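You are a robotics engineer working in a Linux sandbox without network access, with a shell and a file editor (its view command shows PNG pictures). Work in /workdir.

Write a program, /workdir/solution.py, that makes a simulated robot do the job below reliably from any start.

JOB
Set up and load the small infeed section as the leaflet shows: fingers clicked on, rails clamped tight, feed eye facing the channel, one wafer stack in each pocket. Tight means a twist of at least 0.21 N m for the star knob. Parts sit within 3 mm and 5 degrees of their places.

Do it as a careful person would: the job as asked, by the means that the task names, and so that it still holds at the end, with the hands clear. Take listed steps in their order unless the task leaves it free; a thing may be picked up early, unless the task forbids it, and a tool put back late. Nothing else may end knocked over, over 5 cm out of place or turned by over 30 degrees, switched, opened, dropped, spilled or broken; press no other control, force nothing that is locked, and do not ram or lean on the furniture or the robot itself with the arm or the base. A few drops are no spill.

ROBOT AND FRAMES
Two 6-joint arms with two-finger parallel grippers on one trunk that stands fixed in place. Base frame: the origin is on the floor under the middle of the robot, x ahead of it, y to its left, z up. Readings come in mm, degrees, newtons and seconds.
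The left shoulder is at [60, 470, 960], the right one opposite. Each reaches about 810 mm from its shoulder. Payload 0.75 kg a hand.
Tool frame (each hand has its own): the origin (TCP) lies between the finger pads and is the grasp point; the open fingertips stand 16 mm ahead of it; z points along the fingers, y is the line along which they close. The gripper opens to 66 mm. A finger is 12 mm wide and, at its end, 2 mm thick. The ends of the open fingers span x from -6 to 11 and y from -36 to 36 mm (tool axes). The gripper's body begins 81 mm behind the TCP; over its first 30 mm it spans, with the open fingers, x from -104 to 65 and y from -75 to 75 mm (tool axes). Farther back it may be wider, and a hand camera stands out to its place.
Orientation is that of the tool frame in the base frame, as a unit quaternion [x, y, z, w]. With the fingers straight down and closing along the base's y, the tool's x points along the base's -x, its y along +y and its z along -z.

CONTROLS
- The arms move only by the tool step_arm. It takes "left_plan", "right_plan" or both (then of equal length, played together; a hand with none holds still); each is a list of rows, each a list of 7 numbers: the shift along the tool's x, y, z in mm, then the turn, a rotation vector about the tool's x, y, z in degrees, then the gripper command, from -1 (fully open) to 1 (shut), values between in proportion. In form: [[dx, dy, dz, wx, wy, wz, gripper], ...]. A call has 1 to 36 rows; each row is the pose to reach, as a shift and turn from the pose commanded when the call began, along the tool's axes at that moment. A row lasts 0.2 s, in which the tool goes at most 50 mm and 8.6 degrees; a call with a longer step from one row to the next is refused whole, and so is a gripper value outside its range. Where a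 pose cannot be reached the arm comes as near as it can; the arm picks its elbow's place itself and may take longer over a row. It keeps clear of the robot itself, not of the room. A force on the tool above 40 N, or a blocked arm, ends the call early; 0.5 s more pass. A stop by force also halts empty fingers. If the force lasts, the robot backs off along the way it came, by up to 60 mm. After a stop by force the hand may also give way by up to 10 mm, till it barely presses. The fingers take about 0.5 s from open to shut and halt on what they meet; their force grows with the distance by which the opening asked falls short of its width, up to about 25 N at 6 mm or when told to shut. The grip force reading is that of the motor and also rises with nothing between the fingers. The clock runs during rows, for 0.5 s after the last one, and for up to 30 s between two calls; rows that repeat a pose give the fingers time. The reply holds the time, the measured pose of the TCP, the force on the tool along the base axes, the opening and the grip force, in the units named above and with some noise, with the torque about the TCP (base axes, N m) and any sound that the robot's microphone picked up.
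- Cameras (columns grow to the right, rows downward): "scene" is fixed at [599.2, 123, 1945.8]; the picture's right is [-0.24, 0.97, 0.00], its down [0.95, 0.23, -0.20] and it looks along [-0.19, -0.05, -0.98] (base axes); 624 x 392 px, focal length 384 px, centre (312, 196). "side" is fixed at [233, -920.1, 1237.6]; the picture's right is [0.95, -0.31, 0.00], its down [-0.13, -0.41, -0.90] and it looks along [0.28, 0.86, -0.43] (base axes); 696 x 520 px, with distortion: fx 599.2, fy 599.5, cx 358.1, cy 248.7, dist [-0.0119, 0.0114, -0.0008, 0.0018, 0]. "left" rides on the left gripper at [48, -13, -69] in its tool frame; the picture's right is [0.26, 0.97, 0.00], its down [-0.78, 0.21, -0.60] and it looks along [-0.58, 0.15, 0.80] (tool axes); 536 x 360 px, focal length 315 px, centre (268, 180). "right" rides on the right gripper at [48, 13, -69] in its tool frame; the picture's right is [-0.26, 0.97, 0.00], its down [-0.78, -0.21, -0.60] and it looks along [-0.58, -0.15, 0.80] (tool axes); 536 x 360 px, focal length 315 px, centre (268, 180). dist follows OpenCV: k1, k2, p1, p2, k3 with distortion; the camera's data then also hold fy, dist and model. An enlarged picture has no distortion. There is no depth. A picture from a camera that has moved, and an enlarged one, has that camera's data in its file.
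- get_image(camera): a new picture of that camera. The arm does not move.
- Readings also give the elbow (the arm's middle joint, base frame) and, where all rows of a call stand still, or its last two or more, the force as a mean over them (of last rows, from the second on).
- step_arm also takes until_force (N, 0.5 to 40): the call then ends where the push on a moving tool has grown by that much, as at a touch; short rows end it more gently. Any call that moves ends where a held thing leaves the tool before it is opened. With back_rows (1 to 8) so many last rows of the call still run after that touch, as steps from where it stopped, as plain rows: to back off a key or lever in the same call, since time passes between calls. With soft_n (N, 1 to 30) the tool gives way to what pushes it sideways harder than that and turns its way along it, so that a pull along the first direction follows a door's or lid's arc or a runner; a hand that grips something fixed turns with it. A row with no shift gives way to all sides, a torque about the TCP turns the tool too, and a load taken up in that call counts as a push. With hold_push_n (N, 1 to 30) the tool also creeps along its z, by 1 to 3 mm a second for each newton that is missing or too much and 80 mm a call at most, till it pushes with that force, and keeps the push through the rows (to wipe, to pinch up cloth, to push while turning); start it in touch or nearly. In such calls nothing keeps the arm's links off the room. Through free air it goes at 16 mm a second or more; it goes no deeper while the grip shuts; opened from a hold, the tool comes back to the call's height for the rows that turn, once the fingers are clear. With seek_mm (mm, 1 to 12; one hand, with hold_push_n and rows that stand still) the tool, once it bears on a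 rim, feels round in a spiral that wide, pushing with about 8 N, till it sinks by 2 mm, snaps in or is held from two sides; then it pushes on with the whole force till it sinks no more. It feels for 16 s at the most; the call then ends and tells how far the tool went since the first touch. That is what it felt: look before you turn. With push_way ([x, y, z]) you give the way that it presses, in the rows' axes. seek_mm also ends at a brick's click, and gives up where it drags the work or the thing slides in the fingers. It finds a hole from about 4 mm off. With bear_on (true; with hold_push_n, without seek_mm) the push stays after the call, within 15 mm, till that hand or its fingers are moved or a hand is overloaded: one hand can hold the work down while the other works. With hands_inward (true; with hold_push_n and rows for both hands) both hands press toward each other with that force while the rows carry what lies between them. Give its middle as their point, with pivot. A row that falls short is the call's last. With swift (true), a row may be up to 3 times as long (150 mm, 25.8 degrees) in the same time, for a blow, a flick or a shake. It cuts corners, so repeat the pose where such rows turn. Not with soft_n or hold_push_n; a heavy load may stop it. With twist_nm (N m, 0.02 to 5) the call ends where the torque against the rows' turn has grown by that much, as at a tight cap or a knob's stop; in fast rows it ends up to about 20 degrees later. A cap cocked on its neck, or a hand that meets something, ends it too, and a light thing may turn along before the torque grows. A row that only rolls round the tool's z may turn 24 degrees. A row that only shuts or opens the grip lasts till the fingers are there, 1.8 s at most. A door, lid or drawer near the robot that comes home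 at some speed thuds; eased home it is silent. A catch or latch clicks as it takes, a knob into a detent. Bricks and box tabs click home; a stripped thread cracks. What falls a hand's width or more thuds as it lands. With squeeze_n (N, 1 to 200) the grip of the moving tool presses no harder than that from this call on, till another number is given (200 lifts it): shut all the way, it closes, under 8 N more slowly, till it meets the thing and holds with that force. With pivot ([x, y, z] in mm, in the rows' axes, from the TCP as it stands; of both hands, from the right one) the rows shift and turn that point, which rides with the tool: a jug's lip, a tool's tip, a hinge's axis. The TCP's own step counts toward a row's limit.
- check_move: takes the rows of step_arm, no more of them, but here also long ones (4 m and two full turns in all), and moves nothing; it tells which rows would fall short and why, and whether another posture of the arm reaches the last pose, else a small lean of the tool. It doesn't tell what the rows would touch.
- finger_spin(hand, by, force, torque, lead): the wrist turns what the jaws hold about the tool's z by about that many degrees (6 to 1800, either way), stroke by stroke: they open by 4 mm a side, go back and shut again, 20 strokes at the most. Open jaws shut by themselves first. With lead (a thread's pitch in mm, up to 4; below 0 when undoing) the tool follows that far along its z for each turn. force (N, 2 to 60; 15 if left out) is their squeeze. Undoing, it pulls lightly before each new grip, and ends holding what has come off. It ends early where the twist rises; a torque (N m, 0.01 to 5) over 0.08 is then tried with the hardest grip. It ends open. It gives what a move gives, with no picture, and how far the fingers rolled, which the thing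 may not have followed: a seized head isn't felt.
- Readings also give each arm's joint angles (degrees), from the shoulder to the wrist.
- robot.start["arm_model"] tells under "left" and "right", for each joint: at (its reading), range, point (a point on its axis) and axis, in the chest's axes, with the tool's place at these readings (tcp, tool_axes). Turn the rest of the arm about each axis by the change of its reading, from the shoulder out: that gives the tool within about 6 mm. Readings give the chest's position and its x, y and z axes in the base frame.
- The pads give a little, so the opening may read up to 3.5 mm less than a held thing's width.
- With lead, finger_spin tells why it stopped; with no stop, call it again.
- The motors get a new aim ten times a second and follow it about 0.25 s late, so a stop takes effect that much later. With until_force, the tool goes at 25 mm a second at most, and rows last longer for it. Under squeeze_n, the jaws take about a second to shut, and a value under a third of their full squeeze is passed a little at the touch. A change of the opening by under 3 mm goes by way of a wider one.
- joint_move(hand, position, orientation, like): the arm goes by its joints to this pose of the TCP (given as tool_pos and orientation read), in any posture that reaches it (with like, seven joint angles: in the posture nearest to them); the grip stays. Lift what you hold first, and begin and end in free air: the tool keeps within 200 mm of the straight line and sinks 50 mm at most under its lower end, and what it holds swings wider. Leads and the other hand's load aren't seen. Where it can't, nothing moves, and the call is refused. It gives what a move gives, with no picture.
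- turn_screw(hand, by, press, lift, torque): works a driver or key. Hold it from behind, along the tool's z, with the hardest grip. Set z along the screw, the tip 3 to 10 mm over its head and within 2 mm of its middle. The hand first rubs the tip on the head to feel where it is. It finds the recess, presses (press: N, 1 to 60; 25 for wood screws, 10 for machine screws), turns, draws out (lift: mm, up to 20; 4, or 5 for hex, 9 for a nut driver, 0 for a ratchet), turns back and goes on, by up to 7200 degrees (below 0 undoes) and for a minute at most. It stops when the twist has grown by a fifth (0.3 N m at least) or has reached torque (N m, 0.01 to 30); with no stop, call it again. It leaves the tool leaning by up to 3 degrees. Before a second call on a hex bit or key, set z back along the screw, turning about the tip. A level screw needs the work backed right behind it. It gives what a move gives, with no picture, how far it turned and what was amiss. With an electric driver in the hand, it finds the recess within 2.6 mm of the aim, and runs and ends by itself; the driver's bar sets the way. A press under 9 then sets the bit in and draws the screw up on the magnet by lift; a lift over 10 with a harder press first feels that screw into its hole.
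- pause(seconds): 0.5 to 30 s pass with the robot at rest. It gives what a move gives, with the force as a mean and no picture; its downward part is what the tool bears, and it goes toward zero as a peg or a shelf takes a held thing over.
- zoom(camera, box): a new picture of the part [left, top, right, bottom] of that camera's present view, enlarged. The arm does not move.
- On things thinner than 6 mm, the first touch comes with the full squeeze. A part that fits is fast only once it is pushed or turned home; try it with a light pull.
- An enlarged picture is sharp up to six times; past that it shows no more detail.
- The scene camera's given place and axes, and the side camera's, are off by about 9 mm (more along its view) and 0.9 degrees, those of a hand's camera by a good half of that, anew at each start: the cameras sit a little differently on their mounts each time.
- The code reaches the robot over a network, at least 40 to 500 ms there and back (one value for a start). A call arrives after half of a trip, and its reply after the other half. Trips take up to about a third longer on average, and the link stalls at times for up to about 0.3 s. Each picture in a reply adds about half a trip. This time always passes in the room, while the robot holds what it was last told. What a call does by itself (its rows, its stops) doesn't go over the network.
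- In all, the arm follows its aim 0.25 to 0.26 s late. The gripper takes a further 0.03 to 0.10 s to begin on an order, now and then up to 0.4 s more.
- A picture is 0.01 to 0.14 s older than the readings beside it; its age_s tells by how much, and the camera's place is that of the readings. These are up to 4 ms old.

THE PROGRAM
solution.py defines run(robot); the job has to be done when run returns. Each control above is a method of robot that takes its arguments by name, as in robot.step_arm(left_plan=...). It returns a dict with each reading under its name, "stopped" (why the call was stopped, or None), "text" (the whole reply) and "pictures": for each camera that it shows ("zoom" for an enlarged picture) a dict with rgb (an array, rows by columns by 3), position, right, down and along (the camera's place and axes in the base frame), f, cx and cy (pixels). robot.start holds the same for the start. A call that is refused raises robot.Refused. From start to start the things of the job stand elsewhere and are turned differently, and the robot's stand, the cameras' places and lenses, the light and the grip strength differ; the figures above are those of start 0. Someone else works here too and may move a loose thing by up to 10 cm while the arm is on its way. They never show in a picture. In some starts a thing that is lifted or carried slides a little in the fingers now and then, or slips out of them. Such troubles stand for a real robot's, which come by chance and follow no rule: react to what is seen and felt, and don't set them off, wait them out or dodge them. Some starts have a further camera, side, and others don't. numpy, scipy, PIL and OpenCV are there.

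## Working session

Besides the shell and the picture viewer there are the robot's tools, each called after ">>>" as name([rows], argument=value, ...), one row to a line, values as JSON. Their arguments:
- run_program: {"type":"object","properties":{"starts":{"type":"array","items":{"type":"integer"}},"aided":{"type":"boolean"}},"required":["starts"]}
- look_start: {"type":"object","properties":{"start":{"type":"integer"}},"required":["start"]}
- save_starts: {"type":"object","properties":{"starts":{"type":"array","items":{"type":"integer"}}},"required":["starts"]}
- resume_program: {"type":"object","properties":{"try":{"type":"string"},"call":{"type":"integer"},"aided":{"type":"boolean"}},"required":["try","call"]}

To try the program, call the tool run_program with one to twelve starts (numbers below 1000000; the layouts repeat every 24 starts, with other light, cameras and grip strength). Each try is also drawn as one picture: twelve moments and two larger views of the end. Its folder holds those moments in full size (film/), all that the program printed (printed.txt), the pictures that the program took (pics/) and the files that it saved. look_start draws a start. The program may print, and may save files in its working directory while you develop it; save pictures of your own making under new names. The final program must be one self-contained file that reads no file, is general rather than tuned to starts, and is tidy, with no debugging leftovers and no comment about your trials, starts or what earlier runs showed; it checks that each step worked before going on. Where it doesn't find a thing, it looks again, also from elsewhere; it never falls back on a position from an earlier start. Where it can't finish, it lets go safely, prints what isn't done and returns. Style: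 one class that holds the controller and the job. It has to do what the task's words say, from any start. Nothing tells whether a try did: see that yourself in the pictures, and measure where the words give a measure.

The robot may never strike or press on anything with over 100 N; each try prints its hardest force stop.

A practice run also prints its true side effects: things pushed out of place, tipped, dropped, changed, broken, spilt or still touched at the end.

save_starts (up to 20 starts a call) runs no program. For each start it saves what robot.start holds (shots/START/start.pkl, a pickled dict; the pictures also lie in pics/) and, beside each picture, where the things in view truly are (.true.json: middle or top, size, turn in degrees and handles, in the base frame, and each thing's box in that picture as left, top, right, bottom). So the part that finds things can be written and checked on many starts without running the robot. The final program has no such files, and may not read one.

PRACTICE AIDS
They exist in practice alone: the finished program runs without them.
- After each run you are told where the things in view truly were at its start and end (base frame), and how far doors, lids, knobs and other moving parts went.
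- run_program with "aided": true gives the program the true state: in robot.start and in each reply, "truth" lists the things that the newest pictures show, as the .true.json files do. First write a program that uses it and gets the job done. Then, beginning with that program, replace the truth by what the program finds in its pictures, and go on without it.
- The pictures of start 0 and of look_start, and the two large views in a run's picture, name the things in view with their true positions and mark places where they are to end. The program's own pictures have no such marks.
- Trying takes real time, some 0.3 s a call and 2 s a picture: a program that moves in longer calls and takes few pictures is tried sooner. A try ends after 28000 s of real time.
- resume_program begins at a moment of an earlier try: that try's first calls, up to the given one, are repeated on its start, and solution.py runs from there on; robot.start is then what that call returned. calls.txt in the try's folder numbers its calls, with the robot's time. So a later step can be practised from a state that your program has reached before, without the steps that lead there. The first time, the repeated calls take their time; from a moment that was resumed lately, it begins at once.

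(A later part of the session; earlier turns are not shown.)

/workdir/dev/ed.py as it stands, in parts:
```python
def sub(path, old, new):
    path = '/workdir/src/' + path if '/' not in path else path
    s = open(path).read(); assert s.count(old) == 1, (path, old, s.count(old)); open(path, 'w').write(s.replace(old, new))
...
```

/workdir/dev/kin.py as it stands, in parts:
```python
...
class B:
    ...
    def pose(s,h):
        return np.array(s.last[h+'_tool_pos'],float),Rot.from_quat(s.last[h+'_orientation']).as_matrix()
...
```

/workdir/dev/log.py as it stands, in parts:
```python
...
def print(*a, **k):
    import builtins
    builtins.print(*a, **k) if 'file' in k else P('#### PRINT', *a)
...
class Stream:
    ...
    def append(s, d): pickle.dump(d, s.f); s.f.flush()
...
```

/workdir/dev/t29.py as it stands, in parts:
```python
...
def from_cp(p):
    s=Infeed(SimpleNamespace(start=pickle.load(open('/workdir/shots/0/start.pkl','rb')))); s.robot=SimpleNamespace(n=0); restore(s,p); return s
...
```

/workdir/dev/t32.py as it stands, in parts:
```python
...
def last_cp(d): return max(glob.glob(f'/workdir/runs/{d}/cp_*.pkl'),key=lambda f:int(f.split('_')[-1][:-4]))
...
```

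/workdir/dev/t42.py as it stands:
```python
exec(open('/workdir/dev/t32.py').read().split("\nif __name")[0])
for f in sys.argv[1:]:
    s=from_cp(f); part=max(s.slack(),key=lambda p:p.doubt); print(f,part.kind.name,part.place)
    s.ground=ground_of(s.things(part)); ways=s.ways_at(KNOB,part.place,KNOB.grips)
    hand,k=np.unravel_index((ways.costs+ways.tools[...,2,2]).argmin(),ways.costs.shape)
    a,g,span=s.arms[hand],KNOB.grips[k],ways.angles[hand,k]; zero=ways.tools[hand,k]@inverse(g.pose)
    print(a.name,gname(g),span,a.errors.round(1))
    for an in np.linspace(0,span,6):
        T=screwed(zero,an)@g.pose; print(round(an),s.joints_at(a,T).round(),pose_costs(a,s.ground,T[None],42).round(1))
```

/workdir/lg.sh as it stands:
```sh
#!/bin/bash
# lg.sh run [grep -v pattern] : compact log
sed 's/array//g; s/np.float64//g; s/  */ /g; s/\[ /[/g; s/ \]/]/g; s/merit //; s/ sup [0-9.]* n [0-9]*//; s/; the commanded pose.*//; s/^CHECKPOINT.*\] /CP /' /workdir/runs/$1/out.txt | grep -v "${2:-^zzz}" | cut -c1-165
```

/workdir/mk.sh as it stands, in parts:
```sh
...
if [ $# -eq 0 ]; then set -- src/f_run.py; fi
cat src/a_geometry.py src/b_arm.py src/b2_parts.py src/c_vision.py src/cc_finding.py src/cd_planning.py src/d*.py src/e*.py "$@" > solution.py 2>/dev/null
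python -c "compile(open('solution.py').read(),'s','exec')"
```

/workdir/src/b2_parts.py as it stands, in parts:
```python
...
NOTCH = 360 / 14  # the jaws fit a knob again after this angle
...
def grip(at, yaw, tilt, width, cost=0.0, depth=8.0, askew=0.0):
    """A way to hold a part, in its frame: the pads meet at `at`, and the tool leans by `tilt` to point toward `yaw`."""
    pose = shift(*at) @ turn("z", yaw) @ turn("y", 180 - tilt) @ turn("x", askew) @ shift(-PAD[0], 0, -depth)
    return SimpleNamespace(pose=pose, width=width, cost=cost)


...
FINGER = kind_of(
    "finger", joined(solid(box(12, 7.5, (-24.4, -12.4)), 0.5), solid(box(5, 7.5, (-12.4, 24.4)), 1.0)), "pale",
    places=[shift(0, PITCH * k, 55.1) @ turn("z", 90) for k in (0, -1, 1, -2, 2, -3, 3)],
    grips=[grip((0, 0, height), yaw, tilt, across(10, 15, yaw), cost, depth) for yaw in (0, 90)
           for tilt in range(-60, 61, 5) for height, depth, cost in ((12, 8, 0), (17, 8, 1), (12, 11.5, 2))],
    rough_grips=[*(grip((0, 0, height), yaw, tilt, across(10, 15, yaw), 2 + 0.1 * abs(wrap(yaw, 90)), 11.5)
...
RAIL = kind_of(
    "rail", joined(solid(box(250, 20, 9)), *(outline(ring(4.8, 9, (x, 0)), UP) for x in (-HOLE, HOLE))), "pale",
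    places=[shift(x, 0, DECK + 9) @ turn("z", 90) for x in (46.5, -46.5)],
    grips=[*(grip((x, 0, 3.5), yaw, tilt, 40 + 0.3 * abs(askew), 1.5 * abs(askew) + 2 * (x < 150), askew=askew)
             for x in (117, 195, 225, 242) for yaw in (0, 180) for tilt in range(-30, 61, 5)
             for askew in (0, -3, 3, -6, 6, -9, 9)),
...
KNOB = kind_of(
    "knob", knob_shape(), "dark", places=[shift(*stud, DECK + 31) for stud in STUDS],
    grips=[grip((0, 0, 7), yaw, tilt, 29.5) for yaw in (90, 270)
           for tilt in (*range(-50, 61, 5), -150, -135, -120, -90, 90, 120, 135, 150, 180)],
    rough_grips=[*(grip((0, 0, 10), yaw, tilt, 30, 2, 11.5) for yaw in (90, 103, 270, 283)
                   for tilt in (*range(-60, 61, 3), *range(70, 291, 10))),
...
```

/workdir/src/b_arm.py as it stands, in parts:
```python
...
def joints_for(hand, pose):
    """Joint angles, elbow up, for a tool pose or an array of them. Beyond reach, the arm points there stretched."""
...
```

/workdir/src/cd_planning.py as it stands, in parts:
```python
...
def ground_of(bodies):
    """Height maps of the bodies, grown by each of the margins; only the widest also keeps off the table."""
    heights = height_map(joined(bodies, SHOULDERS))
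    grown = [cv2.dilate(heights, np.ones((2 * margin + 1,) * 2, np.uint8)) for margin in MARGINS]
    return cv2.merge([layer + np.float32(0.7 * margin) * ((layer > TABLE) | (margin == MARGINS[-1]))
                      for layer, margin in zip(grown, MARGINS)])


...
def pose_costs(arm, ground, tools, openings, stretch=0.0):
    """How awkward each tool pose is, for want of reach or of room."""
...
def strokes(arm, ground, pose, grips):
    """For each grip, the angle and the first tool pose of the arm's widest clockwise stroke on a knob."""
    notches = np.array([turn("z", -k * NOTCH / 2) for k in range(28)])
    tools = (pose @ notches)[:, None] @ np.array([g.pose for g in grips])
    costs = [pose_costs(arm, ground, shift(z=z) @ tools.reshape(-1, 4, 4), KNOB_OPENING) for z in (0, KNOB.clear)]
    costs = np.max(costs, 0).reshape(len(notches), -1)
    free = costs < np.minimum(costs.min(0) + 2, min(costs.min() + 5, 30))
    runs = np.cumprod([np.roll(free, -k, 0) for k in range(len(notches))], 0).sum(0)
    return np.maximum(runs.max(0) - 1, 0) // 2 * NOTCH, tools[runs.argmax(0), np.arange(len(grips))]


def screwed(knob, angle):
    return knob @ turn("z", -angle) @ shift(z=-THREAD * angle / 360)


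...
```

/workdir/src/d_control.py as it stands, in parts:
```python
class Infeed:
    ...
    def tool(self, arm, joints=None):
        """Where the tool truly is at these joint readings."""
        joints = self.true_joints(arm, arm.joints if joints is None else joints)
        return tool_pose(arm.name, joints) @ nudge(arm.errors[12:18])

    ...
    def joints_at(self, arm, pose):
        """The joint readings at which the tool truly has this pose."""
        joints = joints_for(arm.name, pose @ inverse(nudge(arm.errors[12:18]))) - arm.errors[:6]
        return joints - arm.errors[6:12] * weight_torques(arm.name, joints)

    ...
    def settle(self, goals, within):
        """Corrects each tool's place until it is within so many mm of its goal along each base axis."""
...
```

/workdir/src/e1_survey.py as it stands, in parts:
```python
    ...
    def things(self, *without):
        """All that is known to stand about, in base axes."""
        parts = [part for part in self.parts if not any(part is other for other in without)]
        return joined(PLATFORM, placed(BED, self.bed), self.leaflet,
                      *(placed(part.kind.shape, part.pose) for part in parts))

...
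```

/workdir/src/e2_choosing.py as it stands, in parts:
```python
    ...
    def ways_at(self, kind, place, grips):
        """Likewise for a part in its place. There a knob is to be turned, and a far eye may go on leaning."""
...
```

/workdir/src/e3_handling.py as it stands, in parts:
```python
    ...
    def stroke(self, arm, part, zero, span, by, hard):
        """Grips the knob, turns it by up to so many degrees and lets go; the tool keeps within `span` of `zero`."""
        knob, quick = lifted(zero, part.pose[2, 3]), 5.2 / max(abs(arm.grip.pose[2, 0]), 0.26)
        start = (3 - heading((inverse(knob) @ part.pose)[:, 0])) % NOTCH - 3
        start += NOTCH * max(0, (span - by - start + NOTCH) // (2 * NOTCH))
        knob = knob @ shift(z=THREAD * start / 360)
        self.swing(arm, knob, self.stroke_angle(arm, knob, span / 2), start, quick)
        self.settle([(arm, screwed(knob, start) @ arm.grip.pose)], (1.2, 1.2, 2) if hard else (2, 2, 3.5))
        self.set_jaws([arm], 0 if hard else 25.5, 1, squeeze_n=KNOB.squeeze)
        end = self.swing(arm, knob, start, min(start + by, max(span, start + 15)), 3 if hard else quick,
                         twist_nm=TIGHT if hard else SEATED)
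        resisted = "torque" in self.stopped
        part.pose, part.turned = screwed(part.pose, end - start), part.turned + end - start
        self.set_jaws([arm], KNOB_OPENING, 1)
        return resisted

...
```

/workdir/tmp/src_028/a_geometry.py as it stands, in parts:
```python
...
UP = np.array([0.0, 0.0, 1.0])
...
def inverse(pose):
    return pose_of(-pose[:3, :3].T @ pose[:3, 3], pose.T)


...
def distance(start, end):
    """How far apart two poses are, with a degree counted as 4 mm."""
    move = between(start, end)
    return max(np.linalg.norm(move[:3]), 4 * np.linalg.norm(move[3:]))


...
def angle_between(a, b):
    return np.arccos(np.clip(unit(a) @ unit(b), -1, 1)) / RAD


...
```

```bash
cd /workdir; ./lg.sh 038_start5 | sed -n '240,275p;330,356p;428,462p' | cut -c1-135 | sed 's/ swing //; s/stopped in row//; s/the force on.*//'; python dev/t42.py runs/038_start5/cp_637.pkl
```

```text
 lower [607 1345] True (([0.2, 0.3, 10.8]), -2.6) -> (([1. , -0.2, 0.4]), -0.7)
 withdraw [609 1348] [28.8] [(43.5, 43.8)]
 ROUTE [609 1348] knob [398. 25. 755.] right tilt 50 head -76 w 29.5 [0. 0. 7.] -> 1 [656. -120. 818.] tilt 50 head -115 [1.15 3.2]
 locate v117 r knob True 0.84 [398.8 23.9 754.5] yaw -166.1 tilt 0.1 moved [0.5 -1.4 -0.3] 
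 take [619 1372] [(28.8, 21.3, ([1.7, 1. , -0.3, -0.1, 0.1, 0.5]))]
 bed v118 False 0.95 59 local [0.15 0.2 -0.88] learnt [0. 0. 0.]
 held v119 28.8 0.92 [-0.4 0.6 -0.1 0. -0. -0.4] 0.91 [-0.4 0.6 0. -0.1 -1.6 -0.6] 
 rub 0.9 (([1.6, 0.4, 12.7]), 2.8) -> (([-0. , 0.4, 12.7]), 2.2)
 rub 2.0 (([1.2, 1.3, 12.8]), 2.0) -> (([-1. , -1.1, 9.1]), 2.6)
 lower [631 1395] True (([-0.4, 0.5, 14.6]), 1.0) -> (([-0.8, -1. , 9.]), 6.2)
 ! [632 1397] ['right hand out of reach, approached as far as the arm can: row 6 (row 6: joint 6 at its end (1 is at the shoulder); sho
[633 1398] 0..51 -> 33 pace 7.0 z 83.9 [-0.1 1.1 3.4] 28.8 20.8 -0.01
 withdraw [635 1402] [28.8] [(35.5, 35.8)]
 locate v120 r knob True 0.93 [655.6 -120.1 826.8] yaw 122.1 tilt 0.1 moved [-0.5 0.3 1.3] OFF [-0.5 0.3 8.6] yaw 121.6 tilt 0.1
CP 637 1404.1
 locate v121 r knob True 0.92 [655.5 -120.3 827.] yaw 122.0 tilt 0.2 moved [-0.1 -0.2 0.2] OFF [-0.5 0.1 8.8] yaw 121.6 tilt 0.2
 ! [644 1418] ['right hand out of reach, approached as far as the arm can: row 5 (row 5: joint 6 at its end (1 is at the shoulder); sho
[645 1418] 7..77 -> 33 pace 6.8 z 85.3 [1.2 0.6 1.4] 29.2 12.9 -0.08
 ! [649 1426] ['right hand out of reach, approached as far as the arm can: row 5 (row 5: joint 6 at its end (1 is at the shoulder); sho
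[650 1426] 7..77 -> 33 pace 6.8 z 85.2 [0.4 1.3 1.1] 29.0 12.1 0.03
 ! [654 1433] ['right hand out of reach, approached as far as the arm can: row 5 (row 5: joint 6 at its end (1 is at the shoulder); sho
[655 1434] 8..77 -> 33 pace 6.8 z 85.1 [1.1 0.5 2.2] 29.0 12.9 -0.04
 ! [660 1440] ['right hand out of reach, approached as far as the arm can: row 5 (row 5: joint 6 at its end (1 is at the shoulder); sho
[661 1441] 7..77 -> 33 pace 6.8 z 85.1 [0.7 1.7 2.1] 29.2 12.2 0.0
 ! [665 1447] ['right hand out of reach, approached as far as the arm can: row 5 (row 5: joint 6 at its end (1 is at the shoulder); sho
[666 1448] 8..77 -> 33 pace 6.8 z 85.0 [0.8 0.6 1.5] 29.2 12.2 -0.09
 ! [670 1454] ['right hand out of reach, approached as far as the arm can: row 5 (row 5: joint 6 at its end (1 is at the shoulder); sho
[671 1455] 7..77 -> 33 pace 6.8 z 84.9 [0.4 1.4 1.6] 29.0 12.3 -0.01
 ! [676 1462] ['right hand out of reach, approached as far as the arm can: row 5 (row 5: joint 6 at its end (1 is at the shoulder); sho
[677 1463] 7..77 -> 33 pace 6.8 z 84.8 [0.8 0.1 2.] 29.2 12.8 0.01
 ! [681 1470] ['right hand out of reach, approached as far as the arm can: row 5 (row 5: joint 6 at its end (1 is at the shoulder); sho
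[682 1471] 8..77 -> 33 pace 6.8 z 84.7 [0.9 1.8 2.4] 29.2 12.5 -0.08
 ! [686 1478] ['right hand out of reach, approached as far as the arm can: row 5 (row 5: joint 6 at its end (1 is at the shoulder); sho
[687 1479] 7..77 -> 33 pace 6.8 z 84.6 [1.2 0.5 1.1] 29.2 11.9 -0.11
 ! [691 1485] ['right hand out of reach, approached as far as the arm can: row 5 (row 5: joint 6 at its end (1 is at the shoulder); sho
[692 1486] 7..77 -> 33 pace 6.8 z 84.5 [0.4 1.4 1.6] 29.3 12.2 0.04
 ! [838 1700] ['right hand out of reach, approached as far as the arm can: row 5 (row 5: joint 6 at its end (1 is at the shoulder); sho
[839 1701] 8..77 -> 33 pace 6.8 z 82.0 [0.5 1.5 0.5] 29.3 12.2 -0.12
 ! [843 1708] ['right hand out of reach, approached as far as the arm can: row 5 (row 5: joint 6 at its end (1 is at the shoulder); sho
[844 1708] 7..77 -> 33 pace 6.8 z 81.9 [1.1 0.4 1.7] 29.2 11.9 -0.05
 ! [848 1715] ['right hand out of reach, approached as far as the arm can: row 5 (row 5: joint 6 at its end (1 is at the shoulder); sho
[849 1715] 8..77 -> 32 pace 6.8 z 81.8 [0.6 1.7 2.6] 29.3 12.4 -0.06
 ! [853 1722] ['right hand out of reach, approached as far as the arm can: row 5 (row 5: joint 6 at its end (1 is at the shoulder); sho
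[854 1723] 7..77 -> 33 pace 6.8 z 81.8 [1.1 0.4 1.4] 29.2 12.2 -0.07
 ! [858 1729] ['right hand out of reach, approached as far as the arm can: row 5 (row 5: joint 6 at its end (1 is at the shoulder); sho
[859 1730] 8..77 -> 33 pace 6.8 z 81.7 [0.7 1.5 2.7] 29.3 12.2 -0.08
 ! [863 1737] ['right hand out of reach, approached as far as the arm can: row 5 (row 5: joint 6 at its end (1 is at the shoulder); sho
[864 1738] 7..77 -> 33 pace 6.8 z 81.6 [1.3 0.8 2.2] 29.2 12.2 -0.03
 ! [868 1745] ['right hand out of reach, approached as far as the arm can: row 5 (row 5: joint 6 at its end (1 is at the shoulder); sho
[869 1746] 7..77 -> 33 pace 6.8 z 81.5 [0.1 1.2 1.1] 29.2 11.9 -0.08
 ! [873 1752] ['right hand out of reach, approached as far as the arm can: row 5 (row 5: joint 6 at its end (1 is at the shoulder); sho
[874 1753] 7..77 -> 33 pace 6.8 z 81.4 [1.3 0.9 2.5] 29.2 12.0 -0.07
 ! [878 1759] ['right hand out of reach, approached as far as the arm can: row 5 (row 5: joint 6 at its end (1 is at the shoulder); sho
[879 1760] 7..77 -> 33 pace 6.8 z 81.3 [0.9 1.7 2.] 29.3 12.0 -0.03
 ! [883 1766] ['right hand out of reach, approached as far as the arm can: row 5 (row 5: joint 6 at its end (1 is at the shoulder); sho
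[884 1766] 7..77 -> 33 pace 6.8 z 81.2 [0.7 0.5 1.7] 29.2 12.5 -0.04
 withdraw [887 1771] [42.2] [(35.5, 35.2)]
#### PRINT Trying again: a knob does not run down tight
CP 887 1770.9
 locate v122 r knob True 0.93 [655.5 -120.2 822.7] yaw 92.7 tilt 0.2 moved [0. 0.1 -0.1] OFF [-0.5 0.2 4.4] yaw 92.3 tilt 0.2
 ! [896 1798] ['right hand out of reach, approached as far as the arm can: row 5 (row 5: joint 6 at its end (1 is at the shoulder); sho
 ! [898 1800] ['right hand out of reach, approached as far as the arm can: row 1 (row 1: joint 6 at its end (1 is at the shoulder); sho
 ! [900 1801] ['right hand out of reach, approached as far as the arm can: row 1 (row 1: joint 6 at its end (1 is at the shoulder); sho
 ! [1044 1946] ['right hand out of reach, approached as far as the arm can: row 2 (row 2: joint 6 at its end (1 is at the shoulder); sh
 ! [1047 1950] ['right hand out of reach, approached as far as the arm can: row 3 (row 3: joint 6 at its end (1 is at the shoulder); sh
[1048 1951] 22..77 -> 72 pace 6.8 z 79.4 [3.1 -10.1 7.] 27.1 5.9 -0.11
 ! [1050 1955] ['right hand out of reach, approached as far as the arm can: row 13 (row 13: joint 6 at its end (1 is at the shoulder); 
 ! [1052 1957] ['right hand out of reach, approached as far as the arm can: row 1 (row 1: joint 6 at its end (1 is at the shoulder); sh
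 ! [1054 1958] ['right hand out of reach, approached as far as the arm can: row 2 (row 2: joint 6 at its end (1 is at the shoulder); sh
 ! [1056 1960] ['right hand out of reach, approached as far as the arm can: row 1 (row 1: joint 6 at its end (1 is at the shoulder); sh
 ! [1058 1962] ['right hand out of reach, approached as far as the arm can: row 2 (row 2: joint 6 at its end (1 is at the shoulder); sh
 ! [1060 1965] ['heard: pop']
 ! [1061 1966] ['right hand out of reach, approached as far as the arm can: row 3 (row 3: joint 6 at its end (1 is at the shoulder); sh
[1062 1967] 21..77 -> 72 pace 6.8 z 79.2 [-20.4 12.9 -4.] 24.6 0.1 -0.13
 locate v123 r knob True 0.86 [655.7 -120.4 822.] yaw -130.0 tilt 0.2 moved [0.1 -0.2 1.3] OFF [-0.4 -0. 3.7] yaw -130.5 tilt 0.2
 ! [1065 1971] [' 11 (right hand): 
 ! [1067 1974] ['right hand out of reach, approached as far as the arm can: row 4 (row 4: joint 6 at its end (1 is at the shoulder); sh
 ! [1069 1976] ['right hand out of reach, approached as far as the arm can: row 3 (row 3: joint 6 at its end (1 is at the shoulder); sh
 ! [1071 1978] ['right hand out of reach, approached as far as the arm can: row 2 (row 2: joint 6 at its end (1 is at the shoulder); sh
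 ! [1073 1980] ['right hand out of reach, approached as far as the arm can: row 2 (row 2: joint 6 at its end (1 is at the shoulder); sh
 ! [1076 1988] ['right hand out of reach, approached as far as the arm can: row 4 (row 4: joint 6 at its end (1 is at the shoulder); sh
[1077 1989] 28..46 -> 61 pace 3.0 z 80.3 [-26.7 11.5 -22.6] 20.4 20.4 0.28
 locate v124 r knob True 0.94 [655.9 -120.1 821.9] yaw 180.0 tilt 0.3 moved [0.2 0.3 0.1] OFF [-0.2 0.3 3.6] yaw 179.5 tilt 0.3
 ! [1080 1992] [' 6 (right hand): 
 ! [1082 1995] ['right hand out of reach, approached as far as the arm can: row 5 (row 5: joint 6 at its end (1 is at the shoulder); sh
 ! [1084 1997] ['right hand out of reach, approached as far as the arm can: row 3 (row 3: joint 6 at its end (1 is at the shoulder); sh
 ! [1086 1999] ['right hand out of reach, approached as far as the arm can: row 2 (row 2: joint 6 at its end (1 is at the shoulder); sh
 ! [1088 2001] ['right hand out of reach, approached as far as the arm can: row 2 (row 2: joint 6 at its end (1 is at the shoulder); sh
 ! [1091 2004] ['right hand out of reach, approached as far as the arm can: row 3 (row 3: joint 6 at its end (1 is at the shoulder); sh
[1092 2005] 26..44 -> 65 pace 3.0 z 80.3 [-26.3 16.8 -27.9] 0.0 12.1 0.42
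 ! [1093 2007] ["right hand out of reach, approached as far as the arm can: row 1 (row 1: the arm can't take that pose from this postur
 locate v125 r knob True 0.93 [655.8 -120.2 822.2] yaw 128.2 tilt 0.4 moved [-0.1 -0.2 0.5] OFF [-0.3 0.1 4.] yaw 127.7 tilt 0.4
 withdraw [1097 2013] [41.3] [(35.5, 34.3)]
#### PRINT Trying again: a knob does not run down tight
CP 1097 2012.8
 locate v126 r finger False 0.37 [608.9 -120.6 797.] yaw 89.9 tilt 1.4 moved [0. 0. 0.] TRUE d [3.9 -33.6 19.] -0.1 t102 OFF [0.1 0.6 0
 locate v127 r finger False 0.43 [608.9 -120.6 797.] yaw 89.9 tilt 1.4 moved [0. 0. 0.] TRUE d [3.9 -33.6 19.] -0.1 t102 OFF [0.1 0.6 0
 locate v128 r finger True 0.45 [600.5 -116.8 797.3] yaw 90.1 tilt 5.9 moved [-8.4 3.9 0.3] TRUE d [-4.5 -29.8 19.3] 0.1 t102 OFF [4.1 
runs/038_start5/cp_637.pkl knob 1
right x0 tilt 50 head 90 77.14285714285714 [-0.7 -0.1 -0.5  3.  -0.6 -2.3  0.   0.   0.   0.1 -0.2  0.   0.2 -0.4  0.2  0.1  0.1 -0.1 -3.2  4.4  5.9 -0.1 -0.3 -0.7]
0 [ 22.  58.  54.  50.  42. 106.] [2.5]
15 [ 26.  53.  65.  48.  24. 117.] [2.]
31 [ 30.  51.  70.  15.  12. 162.] [5.9]
46 [  35.   51.   68.  -48.   18. -124.] [1.4]
62 [  39.   55.   60.  -57.   34. -104.] [1.3]
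77 [ 42.  64.  43. -54.  53. -99.] [2.5]
```

```bash
cd /workdir; cat > /tmp/e.py <<'E'
exec(open('/workdir/dev/ed.py').read())
sub('cd_planning.py','''    runs = np.cumprod([np.roll(free, -k, 0) for k in range(len(notches))], 0).sum(0)
    return np.maximum(runs.max(0) - 1, 0) // 2 * NOTCH, tools[runs.argmax(0), np.arange(len(grips))]
''','''    joints = joints_for(arm.name, tools.reshape(-1, 4, 4)).reshape(len(notches), -1, 6)
    steps = free & np.roll(free, -1, 0) & (abs(joints - np.roll(joints, -1, 0)).max(-1) < 50)
    runs = np.cumprod([np.roll(steps, -k, 0) for k in range(len(notches))], 0).sum(0)
    return runs.max(0) // 2 * NOTCH, tools[runs.argmax(0), np.arange(len(grips))]
''')
sub('e3_handling.py','''        self.settle([(arm, screwed(knob, start) @ arm.grip.pose)], (1.2, 1.2, 2) if hard else (2, 2, 3.5))
''','''        tool = screwed(knob, start) @ arm.grip.pose
        self.settle([(arm, tool)], (1.2, 1.2, 2) if hard else (2, 2, 3.5))
        if distance(self.tool(arm), tool) > 12:
            raise RuntimeError(f"the {arm.name} hand did not get round the knob again")
''')
E
python /tmp/e.py; cat > dev/t45.py <<'E'
exec(open('/workdir/dev/t32.py').read().split("\nif __name")[0])
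for f in sys.argv[1:]:
    s=from_cp(f if f.endswith('pkl') else last_cp(f)); s.parts=[p for p in s.parts if p.kind in (FINGER,RAIL) and p.place is not None]; s.ground=ground_of(s.things()); out=[]
    for place in range(4):
        ways=s.ways_at(KNOB,place,KNOB.grips)
        hand,k=np.unravel_index((ways.costs+3*ways.tools[...,2,2]).argmin(),ways.costs.shape)
        a,g,span=s.arms[hand],KNOB.grips[k],ways.angles[hand,k]; zero=ways.tools[hand,k]@inverse(g.pose)
        Ts=np.array([screwed(zero,an)@g.pose for an in np.linspace(0,span,12)]); q=np.array([s.joints_at(a,T) for T in Ts])
        out.append('%s t%.0f span %.0f q3>%.0f q5>%.0f q6 %.0f..%.0f c%.1f'%(a.name[0],angle_between(g.pose[:3,2],-UP),span,q[:,2].min(),q[:,4].min(),q[0,5],q[-1,5],pose_costs(a,s.ground,Ts,42).max()))
    print(f,s.bed[:2,3].round(),' | '.join(out))
E
python dev/t45.py runs/038_start5/cp_637.pkl 038_start24 038_start29 038_start34 038_start25 038_start31 035_start11 035_start19 028_start12;  ./lg.sh 038_start24 | grep -v 'swing\|out of reach' | awk '/ROUTE.*eye/{f=1} f' | head -32 | cut -c1-190
```

```text
runs/038_start5/cp_637.pkl [608.  35.] l t40 span 103 q3>43 q5>22 q6 73..-80 c2.6 | r t40 span 51 q3>45 q5>31 q6 -40..55 c1.5 | l t0 span 309 q3>45 q5>77 q6 154..-154 c1.6 | r t25 span 129 q3>39 q5>42 q6 -79..77 c2.2
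038_start24 [606.  33.] l t40 span 103 q3>43 q5>22 q6 73..-80 c1.8 | r t40 span 51 q3>46 q5>30 q6 -40..56 c1.3 | l t0 span 309 q3>45 q5>77 q6 155..-153 c1.7 | r t25 span 129 q3>41 q5>42 q6 -79..78 c2.2
038_start29 [608.  34.] l t40 span 103 q3>43 q5>22 q6 72..-80 c2.0 | r t40 span 51 q3>40 q5>31 q6 -54..38 c2.3 | l t0 span 309 q3>44 q5>77 q6 154..-154 c1.6 | r t25 span 129 q3>39 q5>42 q6 -79..77 c2.1
038_start34 [549.  79.] l t0 span 309 q3>36 q5>82 q6 150..-159 c3.3 | r t35 span 77 q3>43 q5>32 q6 -61..58 c1.5 | l t0 span 309 q3>77 q5>63 q6 154..-154 c1.5 | r t20 span 154 q3>39 q5>46 q6 -84..91 c2.2
038_start25 [506. -19.] l t10 span 129 q3>38 q5>66 q6 73..-64 c2.2 | r t0 span 309 q3>45 q5>79 q6 -148..160 c2.7 | l t0 span 309 q3>70 q5>67 q6 152..-157 c1.8 | r t0 span 309 q3>79 q5>63 q6 -156..153 c1.7
038_start31 [557.  33.] l t20 span 129 q3>38 q5>50 q6 77..-72 c2.2 | r t40 span 103 q3>40 q5>22 q6 -82..74 c2.5 | l t0 span 309 q3>66 q5>69 q6 149..-159 c2.3 | r t0 span 309 q3>47 q5>78 q6 -157..151 c1.8
035_start11 [560.  -9.] l t30 span 103 q3>41 q5>34 q6 74..-65 c1.9 | r t25 span 103 q3>42 q5>48 q6 -65..65 c1.5 | l t0 span 309 q3>55 q5>71 q6 152..-156 c1.7 | r t0 span 309 q3>59 q5>76 q6 -149..159 c2.2
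035_start19 [510. -76.] l t25 span 103 q3>39 q5>49 q6 60..-68 c2.2 | r t0 span 309 q3>58 q5>72 q6 -155..153 c1.6 | l t0 span 309 q3>51 q5>79 q6 156..-152 c1.7 | r t0 span 309 q3>88 q5>59 q6 -150..158 c2.1
028_start12 [ 548. -120.] l t45 span 77 q3>43 q5>19 q6 68..-70 c2.8 | r t0 span 309 q3>48 q5>75 q6 -158..150 c2.0 | l t20 span 103 q3>39 q5>51 q6 66..-57 c2.1 | r t0 span 309 q3>83 q5>59 q6 -154..154 c1.5
 ROUTE [1555 2960] eye [426. 407. 757.] left tilt 5 head 14 w 27.4 [0. 0. 7.] -> None [376. -7. 756.] tilt 5 head -90 [0.03 0.07]
 locate v151 l eye True 0.98 [425.8 406.7 757.4] yaw 14.1 tilt 0.2 moved [0.1 -0.7 0.] [0. 0. -1.31 -1.39] 
 take [1563 2983] [(26.9, 21.1, ([0.4, -0.3, -0.1, -0.2, 0.1, 0.1]))]
 rub 0.9 (([1.6, -1.4, 3.4]), -0.7) -> (([-0.5, 0.8, 0.6]), -0.6)
 rub 2.0 (([1.8, -1.9, 3.8]), 0.9) -> (([-0.8, 0.1, -0.3]), -1.7)
 lower [1570 3004] True (([-1.1, -2.1, 9.6]), -1.8) -> (([1.5, -2.4, -0.4]), 2.7)
 withdraw [1572 3008] [26.9] [(41.4, 42.0)]
 ROUTE [1572 3008] eye [376. -7. 756.] right tilt 49 head 125 w 33.2 [2. 2. 14.] -> 0 [690. -7. 819.] tilt 63 head 35 [6.43 27.63]
 locate v152 r eye True 0.83 [377.2 -10.1 758.1] yaw -87.5 tilt 0.1 moved [0.7 -3.5 2.] [1.4 -0.17 -1.31 -1.39] 
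 take [1583 3036] [(32.5, 20.7, ([-0.1, 0.4, -0.6, -0.1, -0.1, -0.1]))]
 bed v153 True 0.64 107 local [-0.25 0.13 -0.23] learnt [-0.1 0.03 -0.14]
 held v154 32.5 0.93 [0.6 -0.4 -0.2 -0.4 0.8 1.5] 0.90 [0.6 -0.4 -0.2 -0.7 0.9 1.7] 
 rub 0.9 (([0.3, 0.6, 12.4]), 4.7) -> (([0.1, -0.3, 9.1]), -4.5)
 rub 2.0 (([0.3, 2.8, 14.3]), 4.1) -> (([1.3, 1.2, 20.3]), -4.1)
 rub 0.9 (([1.4, 1.2, 9.]), 5.7) -> (([-1.4, -1.6, 5.1]), -9.1)
 rub 2.0 (([0.6, 0.4, 8.3]), 5.7) -> (([-0.6, 0.5, 7.]), -8.6)
 lower [1598 3063] False (([0.1, 0.2, 17.7]), 4.9) -> (([0.3, 1.3, 7.8]), 4.9)
 held v155 32.5 0.86 [-0. -0.1 -0.1 0.2 2. 0.9] 0.87 [-0.2 -0. 0. 0.5 2.9 0.9] 
 rub 0.9 (([0.8, -0. , 6.7]), 6.1) -> (([1.4, -0.2, 5.3]), -4.1)
 rub 2.0 (([1.5, -0.1, 6.5]), -6.2) -> (([-0.3, -0.9, 4.3]), -6.8)
 lower [1612 3080] True (([-0. , 0.3, 13.9]), -6.5) -> (([-0.1, -0.7, 4.1]), 6.1)
 click [1617 3087] False 5 [0.2 -0.7 3.1] [5.0, 5.0, 10.1] pops 0
 withdraw [1619 3090] [32.5] [(47.2, 47.3)]
 locate v156 r eye False 0.21 [689.7 -7.1 819.1] yaw 179.6 tilt 12.0 moved [0. 0. 0.] [1.4 -0.17 -1.31 -1.39] OFF [3.5 1.7 -0.3] yaw -0.6 tilt 12.0
 locate v157 r eye False 0.31 [689.7 -7.1 819.1] yaw 179.6 tilt 12.0 moved [0. 0. 0.] [1.4 -0.17 -1.31 -1.39] OFF [3.5 1.7 -0.3] yaw -0.6 tilt 12.0
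 locate v158 r eye False 0.32 [689.7 -7.1 819.1] yaw 179.6 tilt 12.0 moved [0. 0. 0.] [1.4 -0.17 -1.31 -1.39] OFF [3.5 1.7 -0.3] yaw -0.6 tilt 12.0
#### PRINT Trying again: the eye is not true in its place
CP 1633 3110.3
 locate v160 r eye False 0.50 [713.7 84.9 749.2] yaw 0.0 tilt 90.0 moved [0. 0. 0.] [0. 0. 0. 0.] 
 locate v161 r eye False 0.48 [717.7 98.9 749.2] yaw 90.0 tilt 90.0 moved [0. 0. 0.] [0. 0. 0. 0.] 
 scan v159 [1638 3118] right [656. -175. 969.] missing [0, 0, 0, 1, 0] cpu 4.9
 locate v163 r eye False 0.52 [711.7 62.9 749.2] yaw 90.0 tilt 90.0 moved [0. 0. 0.] [0. 0. 0. 0.] 
```

```bash
cd /workdir && ls src dev runs | head -150 && wc -l src/*
```

```text
dev:
base0.py
bed0.py
bundle.py
bundle2.py
debug.py
drop.py
e1.py
e2.py
ed.py
full.py
kin.py
load.py
log.py
o.py
r.py
r_rails.py
rough.py
s1.py
s2.py
t1.py
t10.py
t11.py
t12.py
t13.py
t14.py
t15.py
t16.py
t17.py
t18.py
t19.py
t2.py
t20.py
t21.py
t22.py
t23.py
t24.py
t25.py
t26.py
t27.py
t28.py
t29.py
t3.py
t30.py
t31.py
t32.py
t33.py
t34.py
t35.py
t36.py
t37.py
t38.py
t39.py
t4.py
t40.py
t41.py
t42.py
t43.py
t44.py
t45.py
t5.py
t6.py
t7.py
t8.py
t9.py
x1.py
x2.py
x3.py
x4.py
x5.py

runs:
002_start0
003_start0
004_start0
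005_start0
006_start0
007_start0
007_start12
007_start15
007_start6
008_start0
009_start0
009_start5
009_start9
010_start0
010_start5
010_start9
011_start0
012_start6
013_start6
014_start6
015_start6
016_start6
017_start6
018_start0
018_start1
018_start12
018_start15
019_start0
020_start0
021_start1
021_start15
021_start7
022_start7
023_start7
024_start1
025_start1
026_start1
027_start1
028_start0
028_start10
028_start12
028_start17
028_start2
028_start3
028_start6
028_start9
029_start0
030_start0
031_start0
032_start1
033_start0
034_start10
034_start11
034_start13
034_start14
034_start16
034_start3
034_start4
034_start5
034_start8
034_start9
035_start10
035_start11
035_start14
035_start18
035_start19
035_start4
035_start5
035_start9
036_start1
036_start15
036_start2
036_start7
037_start1
037_start12
037_start3
037_start7
038_start24
   181 src/a_geometry.py
   161 src/b2_parts.py
   119 src/b_arm.py
   188 src/c_vision.py
   181 src/cc_finding.py
   122 src/cd_planning.py
   307 src/d_control.py
   210 src/e1_survey.py
   114 src/e2_choosing.py
   270 src/e3_handling.py
   160 src/e4_job.py
    12 src/f_run.py
  2025 total
```

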